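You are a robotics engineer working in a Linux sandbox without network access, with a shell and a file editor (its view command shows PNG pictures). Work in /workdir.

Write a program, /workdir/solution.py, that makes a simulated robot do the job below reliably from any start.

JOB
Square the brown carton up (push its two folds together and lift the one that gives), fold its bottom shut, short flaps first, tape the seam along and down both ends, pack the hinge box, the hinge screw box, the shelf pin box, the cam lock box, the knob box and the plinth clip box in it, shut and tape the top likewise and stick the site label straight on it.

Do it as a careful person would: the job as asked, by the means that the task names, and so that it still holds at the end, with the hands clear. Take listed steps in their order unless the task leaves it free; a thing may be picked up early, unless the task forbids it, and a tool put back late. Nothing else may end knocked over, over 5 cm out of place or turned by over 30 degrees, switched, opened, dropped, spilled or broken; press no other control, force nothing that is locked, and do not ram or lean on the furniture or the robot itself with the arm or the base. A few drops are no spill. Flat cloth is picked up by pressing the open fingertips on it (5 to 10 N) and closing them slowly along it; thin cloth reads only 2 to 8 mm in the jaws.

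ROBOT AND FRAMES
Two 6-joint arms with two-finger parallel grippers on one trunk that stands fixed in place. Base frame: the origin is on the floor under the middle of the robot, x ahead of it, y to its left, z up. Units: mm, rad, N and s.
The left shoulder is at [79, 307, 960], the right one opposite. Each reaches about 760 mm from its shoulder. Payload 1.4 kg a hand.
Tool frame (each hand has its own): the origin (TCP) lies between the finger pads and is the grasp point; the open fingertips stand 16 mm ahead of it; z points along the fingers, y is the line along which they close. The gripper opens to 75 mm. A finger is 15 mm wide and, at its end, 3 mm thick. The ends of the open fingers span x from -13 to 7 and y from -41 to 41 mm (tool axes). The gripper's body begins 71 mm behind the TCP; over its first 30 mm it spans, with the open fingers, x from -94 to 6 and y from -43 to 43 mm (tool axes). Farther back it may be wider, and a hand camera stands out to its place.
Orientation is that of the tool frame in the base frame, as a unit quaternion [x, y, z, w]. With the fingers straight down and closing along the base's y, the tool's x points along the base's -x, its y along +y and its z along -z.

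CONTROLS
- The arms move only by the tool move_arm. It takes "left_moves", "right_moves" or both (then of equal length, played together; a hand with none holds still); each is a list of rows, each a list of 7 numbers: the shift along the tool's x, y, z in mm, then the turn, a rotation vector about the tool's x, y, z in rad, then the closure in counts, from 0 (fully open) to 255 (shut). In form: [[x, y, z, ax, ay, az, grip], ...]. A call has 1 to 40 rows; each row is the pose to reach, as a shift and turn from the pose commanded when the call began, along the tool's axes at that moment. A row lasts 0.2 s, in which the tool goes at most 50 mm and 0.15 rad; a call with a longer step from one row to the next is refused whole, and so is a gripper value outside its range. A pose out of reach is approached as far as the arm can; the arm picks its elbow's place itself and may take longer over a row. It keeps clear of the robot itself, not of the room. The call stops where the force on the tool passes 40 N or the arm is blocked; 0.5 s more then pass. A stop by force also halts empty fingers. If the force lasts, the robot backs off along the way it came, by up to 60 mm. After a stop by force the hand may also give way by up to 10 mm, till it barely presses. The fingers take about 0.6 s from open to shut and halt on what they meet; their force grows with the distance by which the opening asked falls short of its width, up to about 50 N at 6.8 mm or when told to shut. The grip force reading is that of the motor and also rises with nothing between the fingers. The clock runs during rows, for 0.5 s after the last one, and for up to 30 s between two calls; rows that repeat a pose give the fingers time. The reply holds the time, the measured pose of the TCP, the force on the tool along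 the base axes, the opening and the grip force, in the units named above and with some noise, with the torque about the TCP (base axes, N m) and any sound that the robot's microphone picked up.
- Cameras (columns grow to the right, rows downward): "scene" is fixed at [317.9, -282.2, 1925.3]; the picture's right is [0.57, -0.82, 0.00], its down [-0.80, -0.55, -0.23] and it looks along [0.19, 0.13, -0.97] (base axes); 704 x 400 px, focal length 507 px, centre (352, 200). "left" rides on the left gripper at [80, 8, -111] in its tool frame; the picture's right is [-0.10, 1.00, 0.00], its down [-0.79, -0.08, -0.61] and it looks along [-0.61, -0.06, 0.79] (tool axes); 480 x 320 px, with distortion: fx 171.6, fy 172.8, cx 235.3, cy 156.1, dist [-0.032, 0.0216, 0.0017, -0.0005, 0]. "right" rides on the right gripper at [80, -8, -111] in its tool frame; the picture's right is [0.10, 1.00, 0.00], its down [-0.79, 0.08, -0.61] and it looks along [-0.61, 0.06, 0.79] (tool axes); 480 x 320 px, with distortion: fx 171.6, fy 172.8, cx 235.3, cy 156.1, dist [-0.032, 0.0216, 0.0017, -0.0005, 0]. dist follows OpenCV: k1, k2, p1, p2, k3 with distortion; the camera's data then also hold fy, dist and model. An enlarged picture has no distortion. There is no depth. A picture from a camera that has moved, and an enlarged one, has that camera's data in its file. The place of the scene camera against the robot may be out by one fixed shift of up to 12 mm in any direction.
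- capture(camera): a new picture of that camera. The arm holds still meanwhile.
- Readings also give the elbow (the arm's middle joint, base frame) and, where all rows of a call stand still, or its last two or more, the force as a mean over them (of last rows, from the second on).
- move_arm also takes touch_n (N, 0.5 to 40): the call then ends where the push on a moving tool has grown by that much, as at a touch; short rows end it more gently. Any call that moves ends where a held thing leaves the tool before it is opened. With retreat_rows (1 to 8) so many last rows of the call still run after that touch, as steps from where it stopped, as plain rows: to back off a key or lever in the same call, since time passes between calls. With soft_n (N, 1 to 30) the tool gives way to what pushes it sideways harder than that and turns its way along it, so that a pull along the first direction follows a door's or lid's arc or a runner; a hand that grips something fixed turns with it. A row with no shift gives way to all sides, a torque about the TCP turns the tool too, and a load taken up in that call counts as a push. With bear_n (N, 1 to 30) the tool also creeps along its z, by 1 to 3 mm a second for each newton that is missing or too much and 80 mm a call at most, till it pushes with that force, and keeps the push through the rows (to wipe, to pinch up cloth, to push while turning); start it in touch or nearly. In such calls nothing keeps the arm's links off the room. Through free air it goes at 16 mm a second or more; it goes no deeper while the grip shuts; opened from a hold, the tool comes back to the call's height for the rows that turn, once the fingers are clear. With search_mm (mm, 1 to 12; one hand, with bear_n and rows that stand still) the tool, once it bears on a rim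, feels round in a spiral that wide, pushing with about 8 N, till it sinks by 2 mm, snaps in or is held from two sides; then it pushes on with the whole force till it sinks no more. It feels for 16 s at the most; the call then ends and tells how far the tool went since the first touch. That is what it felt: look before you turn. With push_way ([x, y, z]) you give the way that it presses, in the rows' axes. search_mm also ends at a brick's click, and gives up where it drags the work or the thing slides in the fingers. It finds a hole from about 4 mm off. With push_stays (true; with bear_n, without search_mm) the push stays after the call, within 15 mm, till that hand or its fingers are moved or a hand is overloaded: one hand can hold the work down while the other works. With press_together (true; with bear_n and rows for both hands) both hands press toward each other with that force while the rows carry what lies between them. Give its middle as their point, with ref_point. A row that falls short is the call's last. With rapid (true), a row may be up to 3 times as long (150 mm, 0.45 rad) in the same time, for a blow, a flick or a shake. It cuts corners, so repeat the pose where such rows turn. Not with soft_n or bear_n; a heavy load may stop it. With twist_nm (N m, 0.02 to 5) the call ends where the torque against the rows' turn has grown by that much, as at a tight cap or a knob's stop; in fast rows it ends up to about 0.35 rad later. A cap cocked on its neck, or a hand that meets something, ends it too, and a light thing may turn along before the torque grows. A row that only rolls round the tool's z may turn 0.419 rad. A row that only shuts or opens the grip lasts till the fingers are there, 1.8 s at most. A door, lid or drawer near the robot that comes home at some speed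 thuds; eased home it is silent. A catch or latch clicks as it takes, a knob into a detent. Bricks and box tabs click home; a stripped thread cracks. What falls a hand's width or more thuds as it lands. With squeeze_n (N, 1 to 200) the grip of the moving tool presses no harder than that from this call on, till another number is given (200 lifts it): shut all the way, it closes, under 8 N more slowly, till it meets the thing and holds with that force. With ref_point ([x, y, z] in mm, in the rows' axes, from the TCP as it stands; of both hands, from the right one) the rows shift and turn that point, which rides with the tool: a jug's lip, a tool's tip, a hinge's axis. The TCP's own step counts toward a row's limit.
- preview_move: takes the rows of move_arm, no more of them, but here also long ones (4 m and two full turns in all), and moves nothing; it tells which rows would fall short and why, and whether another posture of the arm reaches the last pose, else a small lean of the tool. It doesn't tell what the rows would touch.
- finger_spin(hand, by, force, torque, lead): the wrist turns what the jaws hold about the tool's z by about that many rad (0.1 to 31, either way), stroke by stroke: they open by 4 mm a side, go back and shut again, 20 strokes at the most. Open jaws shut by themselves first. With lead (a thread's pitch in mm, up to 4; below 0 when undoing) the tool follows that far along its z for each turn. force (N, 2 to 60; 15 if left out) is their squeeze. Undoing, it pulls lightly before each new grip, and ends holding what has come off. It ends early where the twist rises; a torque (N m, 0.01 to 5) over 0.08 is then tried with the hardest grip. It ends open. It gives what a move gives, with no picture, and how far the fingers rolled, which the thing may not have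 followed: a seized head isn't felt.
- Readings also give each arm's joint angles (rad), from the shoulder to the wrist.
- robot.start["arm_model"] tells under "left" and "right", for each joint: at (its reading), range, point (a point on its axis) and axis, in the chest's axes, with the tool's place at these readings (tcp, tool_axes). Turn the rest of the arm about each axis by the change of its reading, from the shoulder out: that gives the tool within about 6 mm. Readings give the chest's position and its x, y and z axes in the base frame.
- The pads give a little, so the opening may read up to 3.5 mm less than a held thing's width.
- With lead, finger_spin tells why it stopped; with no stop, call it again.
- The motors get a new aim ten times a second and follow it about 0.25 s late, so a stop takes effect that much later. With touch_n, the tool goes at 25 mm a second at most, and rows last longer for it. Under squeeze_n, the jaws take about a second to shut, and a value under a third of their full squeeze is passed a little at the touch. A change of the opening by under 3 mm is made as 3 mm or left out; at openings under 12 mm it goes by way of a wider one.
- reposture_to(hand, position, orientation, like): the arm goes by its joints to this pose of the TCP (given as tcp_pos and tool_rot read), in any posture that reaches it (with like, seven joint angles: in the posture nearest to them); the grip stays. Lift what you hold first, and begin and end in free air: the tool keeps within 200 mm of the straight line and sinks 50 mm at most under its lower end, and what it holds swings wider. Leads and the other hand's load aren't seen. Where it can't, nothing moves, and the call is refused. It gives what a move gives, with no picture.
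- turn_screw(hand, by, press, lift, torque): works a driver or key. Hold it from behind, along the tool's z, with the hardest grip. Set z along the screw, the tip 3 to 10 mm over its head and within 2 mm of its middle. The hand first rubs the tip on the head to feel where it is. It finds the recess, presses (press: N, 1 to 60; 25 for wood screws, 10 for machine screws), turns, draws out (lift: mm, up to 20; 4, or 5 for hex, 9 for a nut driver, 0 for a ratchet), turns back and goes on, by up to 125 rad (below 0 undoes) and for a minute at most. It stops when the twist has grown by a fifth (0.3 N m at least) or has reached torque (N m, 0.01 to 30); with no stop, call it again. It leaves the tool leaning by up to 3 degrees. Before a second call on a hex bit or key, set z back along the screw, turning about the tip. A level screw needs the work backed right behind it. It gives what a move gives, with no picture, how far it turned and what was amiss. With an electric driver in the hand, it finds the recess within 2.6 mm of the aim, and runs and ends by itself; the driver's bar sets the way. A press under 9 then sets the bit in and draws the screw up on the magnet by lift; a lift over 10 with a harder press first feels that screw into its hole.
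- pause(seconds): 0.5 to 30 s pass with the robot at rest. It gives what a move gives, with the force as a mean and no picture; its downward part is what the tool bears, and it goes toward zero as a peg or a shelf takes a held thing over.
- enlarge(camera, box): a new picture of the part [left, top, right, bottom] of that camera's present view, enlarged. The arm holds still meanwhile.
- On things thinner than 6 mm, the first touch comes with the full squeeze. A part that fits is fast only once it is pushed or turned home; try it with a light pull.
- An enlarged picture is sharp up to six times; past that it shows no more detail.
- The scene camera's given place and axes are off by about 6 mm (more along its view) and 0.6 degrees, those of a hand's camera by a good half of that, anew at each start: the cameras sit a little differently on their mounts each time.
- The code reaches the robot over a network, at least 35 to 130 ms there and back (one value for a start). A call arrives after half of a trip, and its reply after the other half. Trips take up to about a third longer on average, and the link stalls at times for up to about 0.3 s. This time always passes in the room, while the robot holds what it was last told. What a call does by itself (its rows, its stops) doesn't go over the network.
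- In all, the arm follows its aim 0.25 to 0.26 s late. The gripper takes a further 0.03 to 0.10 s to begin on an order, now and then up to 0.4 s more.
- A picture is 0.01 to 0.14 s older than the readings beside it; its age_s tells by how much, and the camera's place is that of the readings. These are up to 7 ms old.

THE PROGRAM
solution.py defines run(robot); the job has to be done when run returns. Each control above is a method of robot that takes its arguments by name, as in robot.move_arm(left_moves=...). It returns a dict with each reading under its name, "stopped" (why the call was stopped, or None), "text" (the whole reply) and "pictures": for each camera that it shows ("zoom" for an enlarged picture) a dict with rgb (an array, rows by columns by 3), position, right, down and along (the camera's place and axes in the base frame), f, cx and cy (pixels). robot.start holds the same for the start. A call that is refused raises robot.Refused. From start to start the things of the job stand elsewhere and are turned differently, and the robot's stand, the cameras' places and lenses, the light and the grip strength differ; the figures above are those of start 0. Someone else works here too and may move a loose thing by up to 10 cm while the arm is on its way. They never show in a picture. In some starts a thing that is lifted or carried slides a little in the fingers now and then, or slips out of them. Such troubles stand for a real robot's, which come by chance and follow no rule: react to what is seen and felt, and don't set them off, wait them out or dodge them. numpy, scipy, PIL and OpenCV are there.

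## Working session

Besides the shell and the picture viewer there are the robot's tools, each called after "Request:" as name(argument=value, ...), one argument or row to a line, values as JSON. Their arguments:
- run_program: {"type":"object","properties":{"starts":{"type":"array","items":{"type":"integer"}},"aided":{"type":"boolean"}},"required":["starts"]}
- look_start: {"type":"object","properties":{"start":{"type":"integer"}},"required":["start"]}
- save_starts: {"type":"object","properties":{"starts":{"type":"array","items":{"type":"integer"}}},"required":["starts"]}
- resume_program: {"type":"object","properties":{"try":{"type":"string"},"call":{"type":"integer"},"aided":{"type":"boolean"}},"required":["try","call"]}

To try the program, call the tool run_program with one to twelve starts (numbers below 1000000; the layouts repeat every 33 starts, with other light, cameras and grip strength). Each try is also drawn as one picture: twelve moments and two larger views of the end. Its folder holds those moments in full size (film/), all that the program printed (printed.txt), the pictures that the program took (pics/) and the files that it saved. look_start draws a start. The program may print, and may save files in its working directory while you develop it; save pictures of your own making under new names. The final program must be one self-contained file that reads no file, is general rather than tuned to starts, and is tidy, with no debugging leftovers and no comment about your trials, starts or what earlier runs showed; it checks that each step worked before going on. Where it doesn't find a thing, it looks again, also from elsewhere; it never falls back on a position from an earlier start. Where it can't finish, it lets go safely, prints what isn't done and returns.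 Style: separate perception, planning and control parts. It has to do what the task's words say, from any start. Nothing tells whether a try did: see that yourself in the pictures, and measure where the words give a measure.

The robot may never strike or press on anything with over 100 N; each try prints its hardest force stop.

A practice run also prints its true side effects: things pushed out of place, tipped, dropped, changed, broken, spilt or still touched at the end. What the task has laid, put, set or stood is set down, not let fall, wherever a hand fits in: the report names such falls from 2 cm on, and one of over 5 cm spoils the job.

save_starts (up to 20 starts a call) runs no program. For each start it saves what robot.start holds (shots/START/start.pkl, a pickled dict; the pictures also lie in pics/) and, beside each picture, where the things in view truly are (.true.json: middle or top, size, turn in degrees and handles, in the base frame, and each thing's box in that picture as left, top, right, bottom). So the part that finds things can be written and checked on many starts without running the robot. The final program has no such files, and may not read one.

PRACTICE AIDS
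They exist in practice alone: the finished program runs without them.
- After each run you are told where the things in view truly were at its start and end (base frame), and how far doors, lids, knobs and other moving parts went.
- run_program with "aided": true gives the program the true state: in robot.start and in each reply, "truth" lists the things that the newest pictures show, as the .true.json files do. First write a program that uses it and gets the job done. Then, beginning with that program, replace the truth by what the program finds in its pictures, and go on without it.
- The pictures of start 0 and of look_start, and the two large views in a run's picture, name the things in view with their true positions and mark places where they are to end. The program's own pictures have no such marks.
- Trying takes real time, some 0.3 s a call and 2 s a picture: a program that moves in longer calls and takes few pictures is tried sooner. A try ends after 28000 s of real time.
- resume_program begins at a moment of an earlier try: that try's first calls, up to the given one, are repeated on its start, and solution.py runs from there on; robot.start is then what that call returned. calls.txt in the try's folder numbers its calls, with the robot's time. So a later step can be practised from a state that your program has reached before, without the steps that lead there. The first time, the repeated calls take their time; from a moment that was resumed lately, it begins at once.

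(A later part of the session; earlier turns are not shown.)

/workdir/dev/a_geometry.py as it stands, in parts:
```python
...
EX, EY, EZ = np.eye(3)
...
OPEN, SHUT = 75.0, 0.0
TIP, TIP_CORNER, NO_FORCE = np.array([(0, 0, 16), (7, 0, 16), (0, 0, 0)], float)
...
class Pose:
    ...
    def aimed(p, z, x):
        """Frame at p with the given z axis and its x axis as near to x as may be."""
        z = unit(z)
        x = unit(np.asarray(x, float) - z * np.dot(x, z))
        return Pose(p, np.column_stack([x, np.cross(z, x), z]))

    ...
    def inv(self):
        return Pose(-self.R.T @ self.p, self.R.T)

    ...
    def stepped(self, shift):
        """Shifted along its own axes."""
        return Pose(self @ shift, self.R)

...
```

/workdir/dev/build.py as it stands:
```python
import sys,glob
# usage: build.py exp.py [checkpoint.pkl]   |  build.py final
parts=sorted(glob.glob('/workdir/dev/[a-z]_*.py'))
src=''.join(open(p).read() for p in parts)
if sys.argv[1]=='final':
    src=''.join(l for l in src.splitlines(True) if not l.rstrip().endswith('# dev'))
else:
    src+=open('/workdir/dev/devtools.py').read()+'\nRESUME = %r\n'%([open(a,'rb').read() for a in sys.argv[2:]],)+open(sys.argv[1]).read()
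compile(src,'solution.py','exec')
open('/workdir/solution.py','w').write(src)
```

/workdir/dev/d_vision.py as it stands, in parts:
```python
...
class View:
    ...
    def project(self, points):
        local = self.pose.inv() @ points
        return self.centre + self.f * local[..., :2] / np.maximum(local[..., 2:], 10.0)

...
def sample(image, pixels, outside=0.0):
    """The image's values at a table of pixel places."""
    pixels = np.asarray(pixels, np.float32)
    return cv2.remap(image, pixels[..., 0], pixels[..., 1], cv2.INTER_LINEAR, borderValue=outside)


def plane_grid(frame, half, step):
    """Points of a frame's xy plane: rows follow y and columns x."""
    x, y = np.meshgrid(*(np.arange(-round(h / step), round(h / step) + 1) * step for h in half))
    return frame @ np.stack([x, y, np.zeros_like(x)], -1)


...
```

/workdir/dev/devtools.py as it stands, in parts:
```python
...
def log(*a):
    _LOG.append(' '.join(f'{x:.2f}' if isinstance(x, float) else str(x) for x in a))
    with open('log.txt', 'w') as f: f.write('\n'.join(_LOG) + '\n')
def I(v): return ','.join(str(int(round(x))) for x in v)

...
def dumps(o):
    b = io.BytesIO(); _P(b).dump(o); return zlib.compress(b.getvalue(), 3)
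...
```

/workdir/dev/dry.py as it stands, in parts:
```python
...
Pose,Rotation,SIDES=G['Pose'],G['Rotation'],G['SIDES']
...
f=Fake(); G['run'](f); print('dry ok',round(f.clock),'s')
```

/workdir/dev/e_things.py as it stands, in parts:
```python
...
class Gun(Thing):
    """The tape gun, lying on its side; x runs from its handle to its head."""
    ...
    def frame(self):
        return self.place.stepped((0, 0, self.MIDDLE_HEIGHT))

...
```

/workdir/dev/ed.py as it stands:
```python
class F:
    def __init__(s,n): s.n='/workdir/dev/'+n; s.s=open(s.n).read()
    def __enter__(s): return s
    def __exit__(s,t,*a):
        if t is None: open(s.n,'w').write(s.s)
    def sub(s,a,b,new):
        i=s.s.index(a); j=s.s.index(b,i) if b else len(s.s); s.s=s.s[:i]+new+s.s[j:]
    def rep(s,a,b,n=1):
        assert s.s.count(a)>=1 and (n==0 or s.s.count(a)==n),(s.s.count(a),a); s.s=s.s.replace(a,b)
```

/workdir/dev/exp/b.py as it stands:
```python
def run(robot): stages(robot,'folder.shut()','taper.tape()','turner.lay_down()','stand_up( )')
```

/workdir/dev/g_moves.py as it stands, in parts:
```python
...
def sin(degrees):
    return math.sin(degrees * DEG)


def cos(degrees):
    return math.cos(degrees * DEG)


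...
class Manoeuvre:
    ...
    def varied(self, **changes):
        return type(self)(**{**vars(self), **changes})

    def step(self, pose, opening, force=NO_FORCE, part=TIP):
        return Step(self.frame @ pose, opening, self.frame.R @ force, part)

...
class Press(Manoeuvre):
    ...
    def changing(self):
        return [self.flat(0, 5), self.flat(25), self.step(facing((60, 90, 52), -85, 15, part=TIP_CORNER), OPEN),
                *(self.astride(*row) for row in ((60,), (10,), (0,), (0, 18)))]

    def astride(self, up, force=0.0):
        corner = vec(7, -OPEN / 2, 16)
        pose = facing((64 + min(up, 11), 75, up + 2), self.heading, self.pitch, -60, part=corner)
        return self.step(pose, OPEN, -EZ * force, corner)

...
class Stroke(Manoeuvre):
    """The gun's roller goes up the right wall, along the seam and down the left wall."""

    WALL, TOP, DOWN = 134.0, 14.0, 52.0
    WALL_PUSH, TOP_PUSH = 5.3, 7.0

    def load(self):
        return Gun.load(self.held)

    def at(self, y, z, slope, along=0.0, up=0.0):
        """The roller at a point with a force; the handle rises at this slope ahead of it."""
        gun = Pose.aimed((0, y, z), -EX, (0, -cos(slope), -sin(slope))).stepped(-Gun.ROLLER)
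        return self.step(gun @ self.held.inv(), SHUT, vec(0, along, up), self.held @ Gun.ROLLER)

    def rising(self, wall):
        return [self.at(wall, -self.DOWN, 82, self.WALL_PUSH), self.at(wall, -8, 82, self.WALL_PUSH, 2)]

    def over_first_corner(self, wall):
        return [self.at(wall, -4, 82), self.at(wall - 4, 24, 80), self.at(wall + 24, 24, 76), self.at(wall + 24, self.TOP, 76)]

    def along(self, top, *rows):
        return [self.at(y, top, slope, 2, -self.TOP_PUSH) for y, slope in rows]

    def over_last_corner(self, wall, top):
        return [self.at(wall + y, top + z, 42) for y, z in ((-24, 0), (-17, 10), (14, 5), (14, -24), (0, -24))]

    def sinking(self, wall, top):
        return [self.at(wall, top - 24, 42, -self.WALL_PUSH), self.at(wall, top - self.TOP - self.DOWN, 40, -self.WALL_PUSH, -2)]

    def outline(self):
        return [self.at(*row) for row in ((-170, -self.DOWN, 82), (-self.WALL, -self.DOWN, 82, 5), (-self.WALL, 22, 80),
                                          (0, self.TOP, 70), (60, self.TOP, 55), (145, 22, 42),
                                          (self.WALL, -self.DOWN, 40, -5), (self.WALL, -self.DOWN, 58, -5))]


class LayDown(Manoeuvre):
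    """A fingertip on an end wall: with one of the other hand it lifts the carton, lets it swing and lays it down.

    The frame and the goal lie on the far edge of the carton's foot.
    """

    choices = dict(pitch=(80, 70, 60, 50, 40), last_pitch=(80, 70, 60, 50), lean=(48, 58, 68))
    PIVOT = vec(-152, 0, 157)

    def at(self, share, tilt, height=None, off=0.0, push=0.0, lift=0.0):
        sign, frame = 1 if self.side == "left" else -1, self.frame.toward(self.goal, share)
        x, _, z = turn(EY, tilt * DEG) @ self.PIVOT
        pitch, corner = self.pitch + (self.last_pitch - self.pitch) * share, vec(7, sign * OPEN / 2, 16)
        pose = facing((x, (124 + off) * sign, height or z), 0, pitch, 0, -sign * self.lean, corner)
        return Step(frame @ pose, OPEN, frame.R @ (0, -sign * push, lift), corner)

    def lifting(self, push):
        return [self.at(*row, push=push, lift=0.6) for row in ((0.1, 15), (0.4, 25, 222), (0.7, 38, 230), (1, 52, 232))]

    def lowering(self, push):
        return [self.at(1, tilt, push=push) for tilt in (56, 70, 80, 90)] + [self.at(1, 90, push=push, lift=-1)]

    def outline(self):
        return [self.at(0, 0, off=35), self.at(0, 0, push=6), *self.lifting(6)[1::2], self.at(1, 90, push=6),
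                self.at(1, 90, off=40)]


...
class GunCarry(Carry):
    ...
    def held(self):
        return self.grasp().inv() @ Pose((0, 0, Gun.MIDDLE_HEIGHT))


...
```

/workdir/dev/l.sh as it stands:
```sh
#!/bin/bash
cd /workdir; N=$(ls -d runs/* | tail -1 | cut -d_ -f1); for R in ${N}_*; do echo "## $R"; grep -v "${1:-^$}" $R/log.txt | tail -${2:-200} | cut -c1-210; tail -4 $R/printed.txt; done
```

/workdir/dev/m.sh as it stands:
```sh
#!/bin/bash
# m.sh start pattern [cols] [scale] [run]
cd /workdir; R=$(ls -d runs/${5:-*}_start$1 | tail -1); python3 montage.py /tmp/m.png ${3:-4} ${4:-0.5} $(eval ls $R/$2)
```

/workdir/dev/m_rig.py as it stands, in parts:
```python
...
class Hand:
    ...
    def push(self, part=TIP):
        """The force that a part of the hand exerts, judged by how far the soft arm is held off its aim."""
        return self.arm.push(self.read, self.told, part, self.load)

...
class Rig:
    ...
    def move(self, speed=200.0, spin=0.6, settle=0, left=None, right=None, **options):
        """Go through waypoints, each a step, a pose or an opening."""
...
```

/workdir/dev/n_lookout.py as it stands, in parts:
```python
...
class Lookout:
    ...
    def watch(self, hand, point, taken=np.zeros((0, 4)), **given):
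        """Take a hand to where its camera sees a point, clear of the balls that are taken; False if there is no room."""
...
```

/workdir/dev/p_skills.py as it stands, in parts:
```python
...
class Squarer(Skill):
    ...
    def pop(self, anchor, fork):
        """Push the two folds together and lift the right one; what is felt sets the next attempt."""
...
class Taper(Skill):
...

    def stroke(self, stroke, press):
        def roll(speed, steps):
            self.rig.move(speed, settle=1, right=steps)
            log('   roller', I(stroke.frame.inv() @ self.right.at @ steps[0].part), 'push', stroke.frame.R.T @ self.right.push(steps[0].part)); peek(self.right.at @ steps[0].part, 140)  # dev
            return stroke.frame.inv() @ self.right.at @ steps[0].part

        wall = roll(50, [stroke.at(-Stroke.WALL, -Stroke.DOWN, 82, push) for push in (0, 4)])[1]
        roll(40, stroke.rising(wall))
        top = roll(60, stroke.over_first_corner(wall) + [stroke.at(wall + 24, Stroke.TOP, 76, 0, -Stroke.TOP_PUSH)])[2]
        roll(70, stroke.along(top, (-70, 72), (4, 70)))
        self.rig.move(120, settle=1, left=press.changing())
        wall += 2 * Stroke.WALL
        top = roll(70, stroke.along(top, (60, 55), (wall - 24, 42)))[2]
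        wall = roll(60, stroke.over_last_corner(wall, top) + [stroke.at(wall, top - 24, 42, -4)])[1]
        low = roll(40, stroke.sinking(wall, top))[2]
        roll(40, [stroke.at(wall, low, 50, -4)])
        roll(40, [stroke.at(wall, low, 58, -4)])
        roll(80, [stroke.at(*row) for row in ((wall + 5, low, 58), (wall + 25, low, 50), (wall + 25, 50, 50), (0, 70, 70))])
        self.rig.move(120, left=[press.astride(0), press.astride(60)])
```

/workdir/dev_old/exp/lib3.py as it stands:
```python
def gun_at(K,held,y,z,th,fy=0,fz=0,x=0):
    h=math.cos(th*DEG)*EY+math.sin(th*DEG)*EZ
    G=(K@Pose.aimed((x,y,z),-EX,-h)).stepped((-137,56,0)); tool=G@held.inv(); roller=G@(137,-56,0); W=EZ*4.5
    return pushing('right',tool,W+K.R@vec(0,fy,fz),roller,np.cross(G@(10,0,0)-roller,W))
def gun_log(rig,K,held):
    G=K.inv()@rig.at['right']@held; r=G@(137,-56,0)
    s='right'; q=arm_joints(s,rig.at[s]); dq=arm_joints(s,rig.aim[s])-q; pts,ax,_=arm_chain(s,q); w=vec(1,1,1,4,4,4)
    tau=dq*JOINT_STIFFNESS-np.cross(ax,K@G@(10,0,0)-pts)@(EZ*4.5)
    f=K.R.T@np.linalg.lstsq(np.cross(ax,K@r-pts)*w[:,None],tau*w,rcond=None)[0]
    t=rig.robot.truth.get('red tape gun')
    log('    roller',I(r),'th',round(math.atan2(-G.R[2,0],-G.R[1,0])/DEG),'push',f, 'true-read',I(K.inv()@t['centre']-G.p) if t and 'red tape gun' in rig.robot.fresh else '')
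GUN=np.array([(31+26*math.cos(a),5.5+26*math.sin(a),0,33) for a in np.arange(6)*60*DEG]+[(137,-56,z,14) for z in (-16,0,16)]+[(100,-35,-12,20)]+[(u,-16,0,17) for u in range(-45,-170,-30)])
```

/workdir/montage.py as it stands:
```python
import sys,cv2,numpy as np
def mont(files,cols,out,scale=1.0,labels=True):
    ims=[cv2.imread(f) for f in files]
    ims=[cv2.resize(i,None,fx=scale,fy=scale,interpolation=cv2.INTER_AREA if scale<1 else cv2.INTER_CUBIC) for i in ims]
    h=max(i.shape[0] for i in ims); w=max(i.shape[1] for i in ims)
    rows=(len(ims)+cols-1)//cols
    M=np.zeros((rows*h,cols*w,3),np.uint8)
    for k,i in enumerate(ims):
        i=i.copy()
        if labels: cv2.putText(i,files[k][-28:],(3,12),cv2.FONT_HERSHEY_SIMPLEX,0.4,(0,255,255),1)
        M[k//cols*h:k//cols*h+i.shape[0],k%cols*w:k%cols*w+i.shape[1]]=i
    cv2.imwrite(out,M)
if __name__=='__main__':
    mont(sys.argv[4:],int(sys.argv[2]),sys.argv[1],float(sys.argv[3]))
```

```bash
cd /workdir && dev/l.sh '^plan.* \(1.00\|0.[89]\)' 90
```

```text
## runs/062_start7
[183]  saw carton by srl [0.34, 0.89, 0.88, 0.86] at 474,-259/17 moved 1,1/0.5 spread 88 flaps 89,85,41,38
[188] clasp | l tip 427,-186,942 lag 15,-13,74 push -1,1,-9 g3.1 | r tip 491,-293,952 lag 19,0,32 push 0,-1,-10 g74.9
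    truth: carton 390,-285,876 yaw -73.0 tilt 90, bbf 57, bw 92, fbf 74, lbf 89, lw 88, rbf 91, rw 88
[191] flat | l tip 410,-130,940 lag 2,-1,-8 push 0,1,1 g19.9 | r tip 482,-296,930 lag 37,-7,58 push 0,-1,-20 g49.5
    truth: carton 389,-285,876 yaw -73.0 tilt 90, bbf 85, bw 92, fbf 90, lbf 90, lw 88, rbf 91, rw 88
[195]  saw carton by srl [0.39, 0.87, 0.87, 0.87] at 474,-260/16 moved 0,-1/-1.0 spread 89 flaps 90,90,91,90
    truth: carton 390,-285,876 yaw -73.0 tilt 90, bbf 86, bw 92, fbf 90, lbf 90, lw 88, rbf 91, rw 88
[198] pressed | l tip 455,-190,922 lag 81,-93,178 push -1,1,-18 g44.9
    truth: carton 389,-285,876 yaw -73.0 tilt 90, bbf 90, bw 92, fbf 90, lbf 90, lw 88, rbf 91, rw 88
== checkpoint shut call 200 t340
[205]  saw tape gun by rl [0.53, 0.99, 0.99, 0.99] at 408,-550/36 moved -2,-1/0.6
[208] gun up | r tip 386,-589,824 lag -11,-1,-19 push 0,0,1 g21.8
[212]  saw carton by sl [0.35, 0.75, 0.75, 0.75] at 476,-260/17 moved 1,0/0.8 spread 88 flaps 90,89,90,90
   !! 213 heard: rip
   roller 1,-130,-51 push [ 0.   3.7 -0.5]
    truth: carton 389,-285,876 yaw -73.0 tilt 90, bbf 90, bw 92, fbf 90, lbf 90, lw 88, rbf 91
   !! 215 heard: rip, rip
   roller 12,-123,7 push [-1.2  4.3  0.2]
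    truth: carton 389,-285,876 yaw -73.0 tilt 90, bbf 90, bw 92, fbf 90, lbf 90, lw 88
   roller -1,-105,12 push [-0.2  0.2 -6.5]
    truth: carton 389,-285,876 yaw -73.0 tilt 90, bbf 90, bw 92, fbf 90, lbf 90, lw 88
   !! 219 heard: rip, rip
   roller 3,19,11 push [-0.2  0.9 -6.9]
    truth: carton 389,-285,876 yaw -73.0 tilt 90, bbf 90, bw 92, fbf 90, lbf 90, lw 88
   !! 222 heard: rip, rip, rip
   roller 5,148,-19 push [-1.4  0.5 -1.3]
    truth: carton 389,-285,876 yaw -73.0 tilt 90, bbf 90, bw 92, lbf 90, lw 88
   !! 224 heard: rip, rip
   roller -3,133,-40 push [ 1.1 -4.  -0.7]
    truth: carton 389,-286,876 yaw -73.0 tilt 90, bbf 90, bw 92, lbf 90, lw 88
   roller 1,133,-82 push [ 0.5 -5.7 -2.9]
    truth: carton 389,-286,876 yaw -73.0 tilt 90, bbf 90, bw 92, lbf 90, lw 88
   roller 7,137,-71 push [ 0.7 -4.5 -2.5]
    truth: carton 389,-286,876 yaw -73.0 tilt 90, bbf 90, bw 92, lbf 90, lw 88
   roller 15,142,-60 push [ 1.9 -5.  -4.7]
    truth: carton 389,-286,876 yaw -73.0 tilt 90, bbf 90, bw 92, lbf 90, lw 88
   !! 232 heard: snap
   roller 2,-2,76 push [ 0.6 -0.1 -1. ]
    truth: carton 389,-286,876 yaw -73.0 tilt 90, bbf 90, bw 92, lbf 90, lw 88
[239]  saw tape gun by r [0.52, 0.99, 0.99, 0.99] at 408,-549/37 moved 0,1/1.3
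[240]  saw carton by s [0.34, 0.74, 0.74, 0.74] at 474,-261/18 moved -1,-1/0.8 spread 88 flaps 88,86,90,87
    truth: carton 388,-287,876 yaw -73.0 tilt 90, bbf 90, bw 92, fbf 90, lbf 90, lw 88
== checkpoint tape call 241 t422
[247]  saw carton by srl [0.33, 0.83, 0.83, 0.83] at 476,-260/17 moved 2,1/-0.5 spread 88 flaps 86,86,89,88
[250] hang | l tip 395,-128,994 lag 4,20,-32 push 0,-5,3 g74.9 | r tip 409,-325,1004 lag 9,-22,-12 push -1,6,1 g74.9
    truth: carton 372,-230,983 yaw -86.0 tilt 158, fbf 90, lbf 90, lw 88, rbf 90, rw 88
[252] lay | l tip 516,-117,918 lag 6,22,-14 push 1,-6,0 g74.9 | r tip 532,-313,926 lag 8,-25,-1 push 0,6,-1 g74.9
    truth: carton 502,-218,915 yaw -86.0 tilt 180, fbf 90, lbf 90, lw 88, rbf 90, rw 88
[256]  saw carton by sl [0.41, 0.86, 0.86, 0.85] at 505,-218/4 moved 4,0/-1.0 spread 92 flaps 1,0,4,0
    truth: carton 504,-219,915 yaw -87.0 tilt 180, fbf 90, lbf 90, lw 88, rbf 90, rw 88
== checkpoint lay_down call 257 t446
[262]  saw carton by srl [0.41, 0.82, 0.82, 0.83] at 505,-218/4 moved 0,0/-0.0 spread 92 flaps 1,0,-1,0
[270]  saw carton by sr [0.38, 0.78, 0.94, 0.79] at 436,-262/24 moved -24,-7/1.7 spread 92 flaps 1,0,-1,-1
    truth: carton 515,-229,792 yaw -67.0 tilt 90, fbf 90, lw 88, rw 88
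== checkpoint stand_up2 call 271 t468
```

```bash
cd /workdir && dev/m.sh 7 'peek_*.jpg' 4 0.5
```

```text
(no output)
```

View /tmp/m.png

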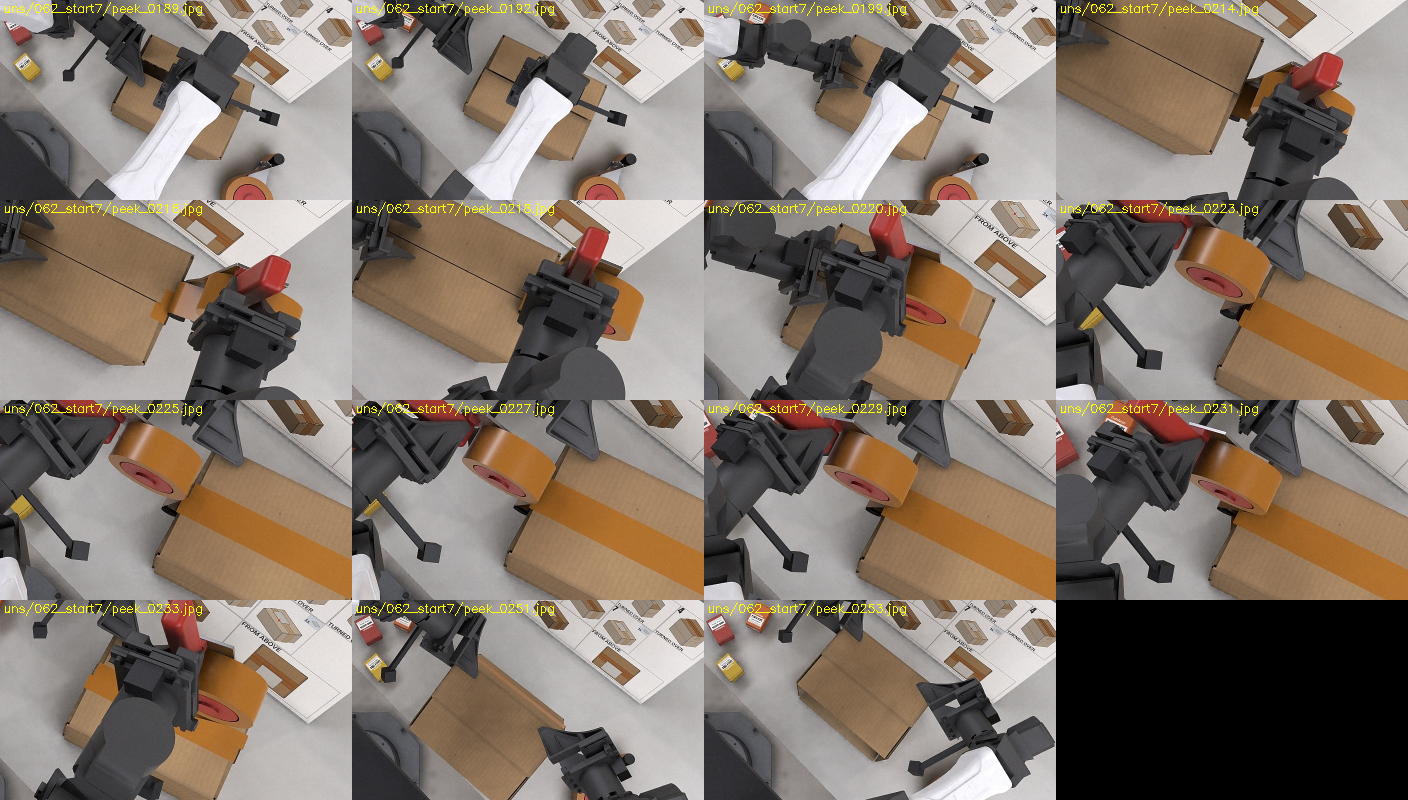

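```bash
cd /workdir && cat dev_old/exp/g4.py; sed -n '/^def stroke/,$p' dev_old/exp/lib3.py | head -30; python3 montage.py /tmp/m.png 1 0.9 runs/062_start7/saw_0{247,256,270}.jpg
```

```text
def run(robot):
    rig,X=begin(robot); K=X['K']; held=X['held']; rig.load['right']=placed(held,GUN)
    def look(tag,p=(410,-180,930),r=130):
        log(tag,'left',rig.force['left'],force_of(rig,'left')); zoom(rig,p,r); gun_log(rig,K,held); carton_truth(rig)
    A=lambda *a,**k: gun_at(K,held,*a,**k,x=-8)
    def F(z,f,x=64):
        c=vec(7,-37.5,16); p=(K@hand((x,75,z+2),-105,15,-60)).stepped(-c); return pushing('left',p,-EZ*f,p@c),OPEN
    for th in (45,55,65,75): log('plan',th,joint_room('left',F(0,0)[0])/DEG,[round(clearance(arm_balls('left',arm_joints('left',F(0,0)[0]),hand_balls(0)),[],arm_balls('right',arm_joints('right',A(y,z,th,0,-4.5)),rig.shape('right')))) for y,z in ((25,12),(80,12),(150,12),(140,-50))])
    rig.move(right=[A(-190,20,82),A(-140,-48,82)],speed=100)
    rig.move(right=[A(-121,-48,82),A(-121,-48,82,5.3)],speed=50,settle=1); look('touch')
    rig.move(right=[A(-121,-8,82,5.3,2)],speed=40,settle=1); look('up')
    rig.move(right=[A(-121,-4,82,0),A(-125,22,80),A(-97,22,76),A(-97,11,76),A(-97,11,76,0,-7)],speed=60,settle=1); look('corner')
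    rig.move(right=[A(-60,11,72,2,-7),A(15,11,70,2,-7)],speed=70,settle=1); look('mid')
    rig.move(left=[pressing(K,0,5),pressing(K,25,0),pressing(K,50,0,60,90,-85,15,75),F(60,0,75),F(10,0,75),F(0,0),F(0,18)],speed=120,settle=1); look('moved')
    checkpoint(rig,'moved',held=held,K=K)
    rig.move(right=[A(118,10,68,2,-6)],speed=60,settle=1); look('edge')
    rig.move(right=[A(118,10,68),A(125,20,68),A(160,15,68),A(160,-12,68),A(142,-12,68),A(142,-12,68,-5.3)],speed=60,settle=1); look('wall')
    for z in (-25,-38,-50):
        rig.move(right=[A(142,z,68,-5.3,-2)],speed=40,settle=1); look('down')
    rig.move(right=[A(142,-50,68),A(180,-40,68),A(190,90,75)],speed=80); rig.move(right=A(-260,110,90),left=[F(0,0),F(30,0),pressing(K,60,0,y=260)]); look('end'); zoom(rig,K@(0,120,-10),45); zoom(rig,K@(0,-120,-10),45)
    rig.move(left=K@hand((0,230,20),-90,0)); rig.capture('left')
```

View /tmp/m.png

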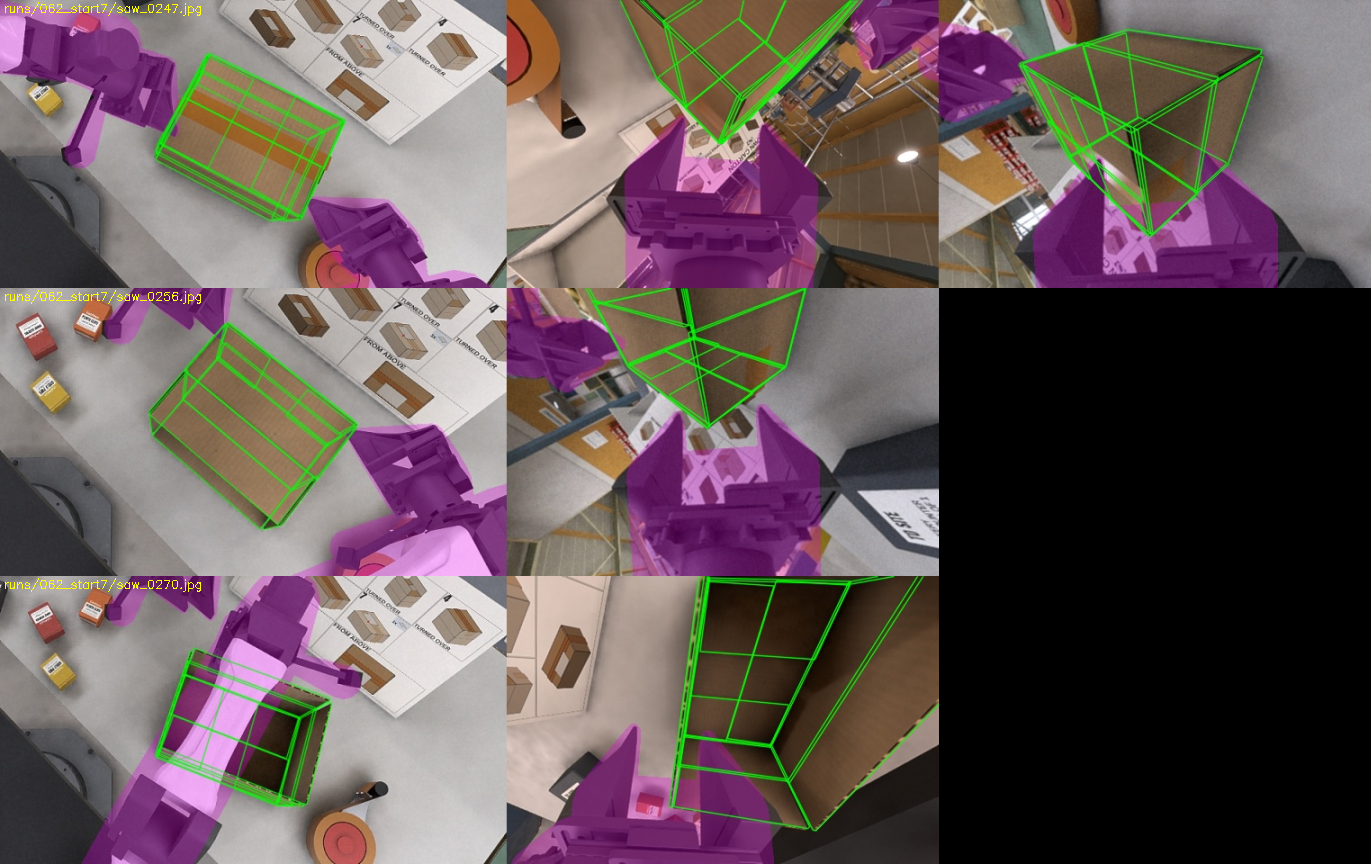

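```bash
cd /workdir && sed -n 1,110p dev/d_vision.py
```

```text
# ======================================================================================
# Perception: pictures, colours and the fitting of shapes to them
# ======================================================================================

class View:
    """A picture with its camera; white is the colour that the table has in it."""

    def __init__(self, picture, camera="scene", read=None):
        self.camera, self.read = camera, read
        self.rgb = np.ascontiguousarray(picture["rgb"], np.uint8)
        axes = np.column_stack([picture["right"], picture["down"], picture["along"]])
        self.pose = self.told = Pose(picture["position"], Rotation.from_matrix(axes).as_matrix())
        self.f = vec(picture["f"], picture.get("fy", picture["f"]))
        self.centre = vec(picture["cx"], picture["cy"]) - 0.5
        self.size = vec(self.rgb.shape[1], self.rgb.shape[0])
        self.white = vec(150, 150, 150)
        self.hidden = np.zeros(self.rgb.shape[:2], np.float32)

    def project(self, points):
        local = self.pose.inv() @ points
        return self.centre + self.f * local[..., :2] / np.maximum(local[..., 2:], 10.0)

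    def mm_per_pixel(self, points):
        return np.maximum((points - self.pose.p) @ self.pose.R[:, 2], 10.0) / self.f[0]

    def rays(self, pixels):
        flat = (np.asarray(pixels, float) - self.centre) / self.f
        return np.concatenate([flat, np.ones(flat.shape[:-1] + (1,))], -1) @ self.pose.R.T

    def at_height(self, pixels, z):
        rays = self.rays(pixels)
        return self.pose.p + rays * (z - self.pose.p[2]) / rays[..., 2:]

    def box_round(self, points):
        """The part of the picture, in its own proportions, that holds these points."""
        pixels = self.project(np.asarray(points, float))
        low, high = np.clip(pixels.min(0), 0, self.size), np.clip(pixels.max(0), 0, self.size)
        half = self.size / 2 * float(np.clip(((high - low) / self.size).max(), 1 / 6, 1))
        middle = np.clip((low + high) / 2, half, self.size - half)
        return np.concatenate([middle - half, middle + half]).round()

    def hide(self, parts):
        """Mark as not seen what the hull of each group of balls covers."""
        for balls in parts:
            ahead = balls[(self.pose.inv() @ balls[:, :3])[:, 2] > balls[:, 3]]
            rims = [Pose.aimed(ball[:3], ball[:3] - self.pose.p, self.pose.R[:, 0]) @ ring(ball[3] + 2)
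                    for ball in ahead]
            if rims:
                fill_hull(self.hidden, self.project(np.vstack(rims)))

    def tone(self):
        """Redness, blueness and lightness against the table."""
        logs = np.log((cv2.GaussianBlur(self.rgb.astype(np.float32), (0, 0), 0.7) + 8) / (self.white + 8))
        return logs[..., 0] - logs[..., 1], logs[..., 2] - logs[..., 1], logs[..., 1]

    def likeness(self, *colours):
        """From 0 to 1: how much each pixel looks like one of these colours."""
        red, blue, light = self.tone
        found = []
        for colour in colours:
            grey = ramp(np.hypot(red, blue), 0.2, 0.1)
            if colour == "black":
                found.append(grey * ramp(light, -0.5, -0.9))
            elif colour == "white":
                found.append(grey * ramp(light, 0.0, 0.25))
            else:
                against = (red + 1j * blue) / complex(*COLOURS[colour])
                found.append(ramp(against.real, 0.25, 0.75) * ramp(against.real, 1.9, 1.5)
                             * ramp(np.abs(np.angle(against)), 0.4, 0.2))
        return np.max(found, 0).astype(np.float32)


COLOURS = {"brown": (0.19, -0.26), "blue": (-0.2, 0.34), "red": (0.69, -0.06), "yellow": (0.165, -0.83),
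           "green": (-0.245, -0.235), "orange": (0.54, -0.44), "amber": (0.385, -0.67), "scarlet": (0.94, -0.08)}


def ramp(values, none, full):
    return np.clip((values - none) / (full - none), 0, 1)


def fill_hull(image, pixels, value=1.0):
    corners = np.clip(np.round(pixels * 8), -1e5, 1e5).astype(np.int32)
    cv2.fillConvexPoly(image, cv2.convexHull(corners), value, shift=3)


def sample(image, pixels, outside=0.0):
    """The image's values at a table of pixel places."""
    pixels = np.asarray(pixels, np.float32)
    return cv2.remap(image, pixels[..., 0], pixels[..., 1], cv2.INTER_LINEAR, borderValue=outside)


def plane_grid(frame, half, step):
    """Points of a frame's xy plane: rows follow y and columns x."""
    x, y = np.meshgrid(*(np.arange(-round(h / step), round(h / step) + 1) * step for h in half))
    return frame @ np.stack([x, y, np.zeros_like(x)], -1)


def layers(solids):
    """Convex solids cut into a few level layers: the height of each, and the outlines in it."""
    clouds = [np.vstack([(solid[:, None] * share + solid * (1 - share)).reshape(-1, 3) for share in (0, 0.2, 0.4)])
              for solid in solids]
    low, high = np.vstack(solids)[:, 2].min() - 0.1, np.vstack(solids)[:, 2].max() + 0.1
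    bounds = np.linspace(low, high, 1 + int(np.clip((high - low) / 12, 1, 6)))
    for bottom, top in zip(bounds, bounds[1:]):
        parts = [cloud[(cloud[:, 2] >= bottom) & (cloud[:, 2] <= top), :2] for cloud in clouds]
        yield (bottom + top) / 2, [cv2.convexHull(part.astype(np.float32))[:, 0] for part in parts if len(part)]
```

```bash
cd /workdir/dev && python3 - <<'E'
from ed import F
with F('g_moves.py') as f:
    f.sub("    WALL, TOP, DOWN = 134.0","\n\nclass LayDown",'''    WALL_PUSH, TOP_PUSH = 5.3, 7.0
    # Rows of the roller's y and z, and the slope at which the handle rises ahead of it.
    RISING = ((-132, -54, 82), (-132, -54, 82), (-132, -38, 82), (-132, -22, 82), (-132, -8, 82))
    FIRST_CORNER = ((-136, 0, 82), (-134, 22, 80), (-110, 22, 76))
    FIRST_HALF = ((-110, 12, 76), (-108, 12, 76), (-85, 12, 74), (-55, 12, 72), (-25, 12, 71), (4, 12, 70))
    SECOND_HALF = ((4, 12, 70), (30, 12, 63), (58, 12, 54), (82, 12, 46), (100, 12, 42), (112, 12, 42))
    LAST_CORNER = ((119, 22, 42), (146, 17, 42), (146, -12, 42))
    SINKING = ((133, -12, 42), (133, -14, 42), (133, -28, 42), (133, -42, 41), (133, -54, 40))
    CUTTING = ((145, -60, 58), (158, -70, 58))
    LEAVING = ((160, -30, 50), (160, 50, 50), (0, 70, 70))

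    def load(self):
        return Gun.load(self.held)

    def at(self, y, z, slope, force=NO_FORCE, trim=NO_FORCE):
        gun = Pose.aimed(trim + (0, y, z), -EX, (0, -cos(slope), -sin(slope))).stepped(-Gun.ROLLER)
        return self.step(gun @ self.held.inv(), SHUT, force, self.held @ Gun.ROLLER)

    def roller(self, tool):
        return self.frame.inv() @ tool @ self.held @ Gun.ROLLER

    def outline(self):
        rows = self.FIRST_CORNER[1], *self.SECOND_HALF[::2], self.LAST_CORNER[1], self.CUTTING[-1]
        return [self.at(-170, -54, 82), self.at(*self.RISING[0], EY * self.WALL_PUSH),
                self.at(*self.SINKING[-1], -EY * self.WALL_PUSH), *(self.at(*row) for row in rows)]
''')
with F('p_skills.py') as f:
    f.sub("    def stroke(self",None,'''    def stroke(self, stroke, press):
        stroke = self.roll(stroke, (), Stroke.RISING, EY * Stroke.WALL_PUSH)
        stroke = self.roll(stroke, Stroke.FIRST_CORNER, Stroke.FIRST_HALF, -EZ * Stroke.TOP_PUSH)
        self.rig.move(120, settle=1, left=press.changing())
        stroke = self.roll(stroke, None, Stroke.SECOND_HALF, -EZ * Stroke.TOP_PUSH)
        stroke = self.roll(stroke, Stroke.LAST_CORNER, Stroke.SINKING, -EY * Stroke.WALL_PUSH)
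        self.rig.move(60, right=[self.right.at, *(stroke.at(*row) for row in Stroke.CUTTING)])
        self.rig.move(100, right=[stroke.at(*row) for row in Stroke.LEAVING])
        self.rig.move(120, left=[press.astride(0), press.astride(60)])

    def roll(self, stroke, lead, rows, force):
        """Go by the lead, if there is one, to a face and roll along it, trimming the aim of the soft arm.

        Returns the stroke shifted to where the face was felt.
        """
        way, trim = force / np.linalg.norm(force), np.zeros(3)
        if lead is not None:
            self.rig.move(60, right=[self.right.at, *(stroke.at(*row) for row in (*lead, rows[0]))])
        for row in rows:
            self.rig.move(60, right=stroke.at(*row, force, trim))
            error = stroke.roller(self.right.at) - (0, *row[:2])
            log('   roller', row, I(error), 'trim', I(trim), 'push', stroke.frame.R.T @ self.right.push(stroke.held @ Gun.ROLLER))  # dev
            stroke = stroke.varied(frame=stroke.frame.stepped(way * np.clip(error @ way, -8, 4)))
            trim = trim - 0.5 * (error - way * (error @ way))
        return stroke

    def inspect(self):
        top = self.carton.top()
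        faces = {"left": top @ Pose.aimed((0, 122, -50), EY, EX), "right": top @ Pose.aimed((0, -122, -50), -EY, EX), "scene": top}
        for side in SIDES:
            self.eyes.watch(self.rig.hands[side], faces[side].p, distance=290)
        out = []
        for camera, face in faces.items():
            points = plane_grid(face, (87, 122 if camera == "scene" else 50), 1)
            view = self.eyes.view(camera, points.reshape(-1, 3))
            out.append(sample(view.rgb, view.project(points)) * (1 - 0.5 * sample(view.hidden, view.project(points)))[..., None])
            vars(view).pop('tone', None); open(f'tape_{self.rig.robot.n}.pkl', 'wb').write(dumps((face, view)))
        cv2.imwrite(f'tape_{self.rig.robot.n}.png', np.vstack(out)[..., ::-1])
''')
E
echo "def run(robot): stages(robot,'taper.tape()','taper.inspect()')" > exp/b.py
python3 build.py exp/b.py ../runs/062_start7/cp_shut.pkl && OMP_NUM_THREADS=1 python3 dry.py 7 | tail -12
```

```text
plan GunHold(105) 1.00
plan Stroke() 1.00
dry ok 95 s[ WARN:0@1.864] global loadsave.cpp:1063 imwrite_ Unsupported depth image for selected encoder is fallbacked to CV_8U.
```

Request:
resume_program(
  try="062_start7",
  call=200,
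  aided=true,
)

```text
start 7: the program ran to its end; ended at 407 s after 39 calls; force stops 0; side effects: site carton back bottom is still touched; site tape gun is still touched; picture: runs/063_start7/film.png
truly, at the start (base frame, mm): brown carton middle [411.0, -120.0, 742.0], turned -90.0 degrees; hinge box middle [405.0, 319.0, 758.0], turned -64.0 degrees; brown carton inside top [366.0, -120.0, 828.0], turned -90.0 degrees; hinge screw box middle [342.0, 158.0, 756.0], turned 165.0 degrees; shelf pin box middle [289.0, 64.0, 754.0], turned 177.0 degrees; cam lock box middle [524.0, 317.0, 757.0], turned -144.0 degrees; knob box middle [295.0, 280.0, 759.0], turned 122.0 degrees; plinth clip box middle [437.0, 108.0, 757.0], turned -72.0 degrees; site label middle [580.0, 127.0, 815.0], turned -111.0 degrees; brown carton left bottom flap middle [321.0, -84.0, 749.0], turned to 0.0 degrees (shut 90.0, open 0.0); brown carton front bottom flap middle [317.0, -119.0, 742.0], turned to 0.0 degrees (shut 90.0, open 0.0); brown carton left wall middle [411.0, -85.0, 749.0], turned to 2.0 degrees (shut 90.0, open 0.0); brown carton back bottom flap middle [316.0, -289.0, 752.0], turned to 0.0 degrees (shut 90.0, open 0.0); brown carton left top flap middle [501.0, -86.0, 749.0], turned to 0.0 degrees (shut 90.0, open 0.0); brown carton front top flap middle [505.0, -121.0, 742.0], turned to 0.0 degrees (shut 90.0, open 0.0); brown carton back wall middle [410.0, -290.0, 752.0], turned to 178.0 degrees (shut 90.0, open 0.0)
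truly, at the end (base frame, mm): brown carton middle [389.0, -286.0, 876.0], turned -73.0 degrees; hinge box middle [405.0, 319.0, 758.0], turned -64.0 degrees; brown carton inside top [472.0, -261.0, 921.0], turned -73.0 degrees; hinge screw box middle [342.0, 158.0, 756.0], turned 165.0 degrees; shelf pin box middle [289.0, 64.0, 754.0], turned 177.0 degrees; cam lock box middle [524.0, 317.0, 757.0], turned -144.0 degrees; knob box middle [295.0, 280.0, 759.0], turned 122.0 degrees; plinth clip box middle [437.0, 108.0, 757.0], turned -72.0 degrees; site label middle [580.0, 127.0, 815.0], turned -111.0 degrees; red tape gun middle [421.0, -61.0, 1001.0], turned -72.0 degrees; brown carton left bottom flap middle [449.0, -189.0, 923.0], turned to 90.2 degrees (shut 90.0, open 0.0); brown carton left wall middle [438.0, -147.0, 876.0], turned to 87.8 degrees (shut 90.0, open 0.0); brown carton back wall middle [557.0, -242.0, 876.0], turned to 92.2 degrees (shut 90.0, open 0.0); brown carton back bottom flap middle [516.0, -254.0, 927.0], turned to 90.3 degrees (shut 90.0, open 0.0); brown carton left top flap middle [438.0, -147.0, 787.0], turned to 0.0 degrees (shut 90.0, open 0.0); brown carton front bottom flap middle [430.0, -273.0, 927.0], turned to 90.3 degrees (shut 90.0, open 0.0)
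truly, parts that move: brown carton left bottom flap turns from 90 (shut) to 0 (open) degrees: 0 at the start, 0 to 90.3 on the way, 90.2 at the end; brown carton front bottom flap turns from 90 (shut) to 0 (open) degrees: 0 at the start, 0 to 90.3 on the way, 90.3 at the end; brown carton left wall turns from 90 (shut) to 0 (open) degrees: 2 at the start, 2 to 87.9 on the way, 87.8 at the end; brown carton back bottom flap turns from 90 (shut) to 0 (open) degrees: 0 at the start, 0 to 90.3 on the way, 90.3 at the end; brown carton left top flap turns from 90 (shut) to 0 (open) degrees: 0 at the start, 0 to 0 on the way, 0 at the end; brown carton front top flap turns from 90 (shut) to 0 (open) degrees: 0 at the start, 0 to 0 on the way, 0 at the end; brown carton back wall turns from 90 (shut) to 0 (open) degrees: 178 at the start, 92.1 to 178 on the way, 92.2 at the end; brown carton right bottom flap turns from 90 (shut) to 0 (open) degrees: 91.3 at the start, 91.3 to 91.3 on the way, 91.3 at the end
```

```bash
cd /workdir && dev/l.sh '^plan.* \(1.00\|0.[89]\)' 90; dev/m.sh 7 'tape_*.png' 1 1.5
```

```text
## runs/063_start7
[205]  saw tape gun by rl [0.54, 1.0, 1.0, 1.0] at 407,-551/36 moved -3,-2/0.5
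[208] gun up | r tip 385,-591,823 lag -11,-2,-20 push 0,0,1 g21.8
[212]  saw carton by sl [0.35, 0.77, 0.77, 0.76] at 475,-260/17 moved 1,0/0.9 spread 88 flaps 90,89,91,90
   roller (-132, -54, 82) 1,4,1 trim 0,0,0 push [-0.1  5.  -0.3]
   roller (-132, -54, 82) 1,0,0 trim 0,0,0 push [-0.9  5.3  0.4]
   !! 216 heard: rip
   roller (-132, -38, 82) -2,1,-6 trim -1,0,0 push [-1.6  5.5  1.9]
   roller (-132, -22, 82) -1,0,-4 trim 0,0,3 push [-1.5  5.6  1.9]
   !! 218 heard: rip
   roller (-132, -8, 82) -1,0,1 trim 1,0,4 push [-0.4  5.5  0.8]
   !! 220 heard: rip
   roller (-110, 12, 76) 1,-2,1 trim 0,0,0 push [-0.1  0.2 -6.8]
   roller (-108, 12, 76) 1,-2,0 trim 0,1,0 push [-0.7  0.4 -6.2]
   !! 222 heard: rip
   roller (-85, 12, 74) -2,-7,0 trim -1,2,0 push [-0.5  0.9 -6.3]
   !! 223 heard: rip
   roller (-55, 12, 72) -3,-3,0 trim 0,6,0 push [ 0.3  0.7 -6.9]
   !! 224 heard: rip
   roller (-25, 12, 71) -2,-1,0 trim 1,7,0 push [ 0.8  0.6 -7.5]
   !! 225 heard: rip
   roller (4, 12, 70) -1,0,0 trim 3,8,0 push [ 0.5  0.8 -7.2]
   roller (4, 12, 70) -1,-2,1 trim 0,0,0 push [ 0.5  0.3 -7.4]
   !! 228 heard: rip
   roller (30, 12, 63) -4,-4,-1 trim 0,1,0 push [ 0.8  0.2 -7.5]
   !! 229 heard: rip
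   roller (58, 12, 54) -1,-3,-1 trim 2,3,0 push [-0.   0.7 -7. ]
   !! 230 heard: rip
   roller (82, 12, 46) -2,-2,0 trim 3,5,0 push [ 0.5  0.4 -7.3]
   !! 231 heard: rip
   roller (100, 12, 42) -2,-2,0 trim 4,5,0 push [ 1.2  0.  -7.3]
   !! 232 heard: rip
   roller (112, 12, 42) -1,-1,0 trim 5,6,0 push [ 0.9  0.3 -7.2]
   !! 234 heard: rip
   roller (133, -12, 42) -2,-4,1 trim 0,0,0 push [ 0.1 -4.9 -0.2]
   roller (133, -14, 42) 1,0,2 trim 1,0,-1 push [ 0.7 -5.6 -0.8]
   !! 236 heard: rip
   roller (133, -28, 42) 0,0,6 trim 1,0,-1 push [ 1.8 -6.4 -2.1]
   !! 237 heard: rip
   roller (133, -42, 41) 2,0,0 trim 0,0,-4 push [-0.1 -5.3 -0.7]
   roller (133, -54, 40) 2,0,-2 trim -1,0,-4 push [-0.7 -5.  -0.3]
   !! 239 right hand out of reach: row 3 (row 3: the arm would meet the other arm; short by 8.0 mm and 0.052 rad)
TROUBLE right hand out of reach, approached as far as the arm can: row 3 (row 3: the arm would meet the other arm; short by 8.0 mm and 0.052 rad)ls: cannot access 'runs/063_start7/tape_*.png': No such file or directory
Traceback (most recent call last):
  File "/workdir/montage.py", line 14, in <module>
    mont(sys.argv[4:],int(sys.argv[2]),sys.argv[1],float(sys.argv[3]))
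    ~~~~^^^^^^^^^^^^^^^^^^^^^^^^^^^^^^^^^^^^^^^^^^^^^^^^^^^^^^^^^^^^^^
  File "/workdir/montage.py", line 5, in mont
    h=max(i.shape[0] for i in ims); w=max(i.shape[1] for i in ims)
ValueError: max() iterable argument is empty
```

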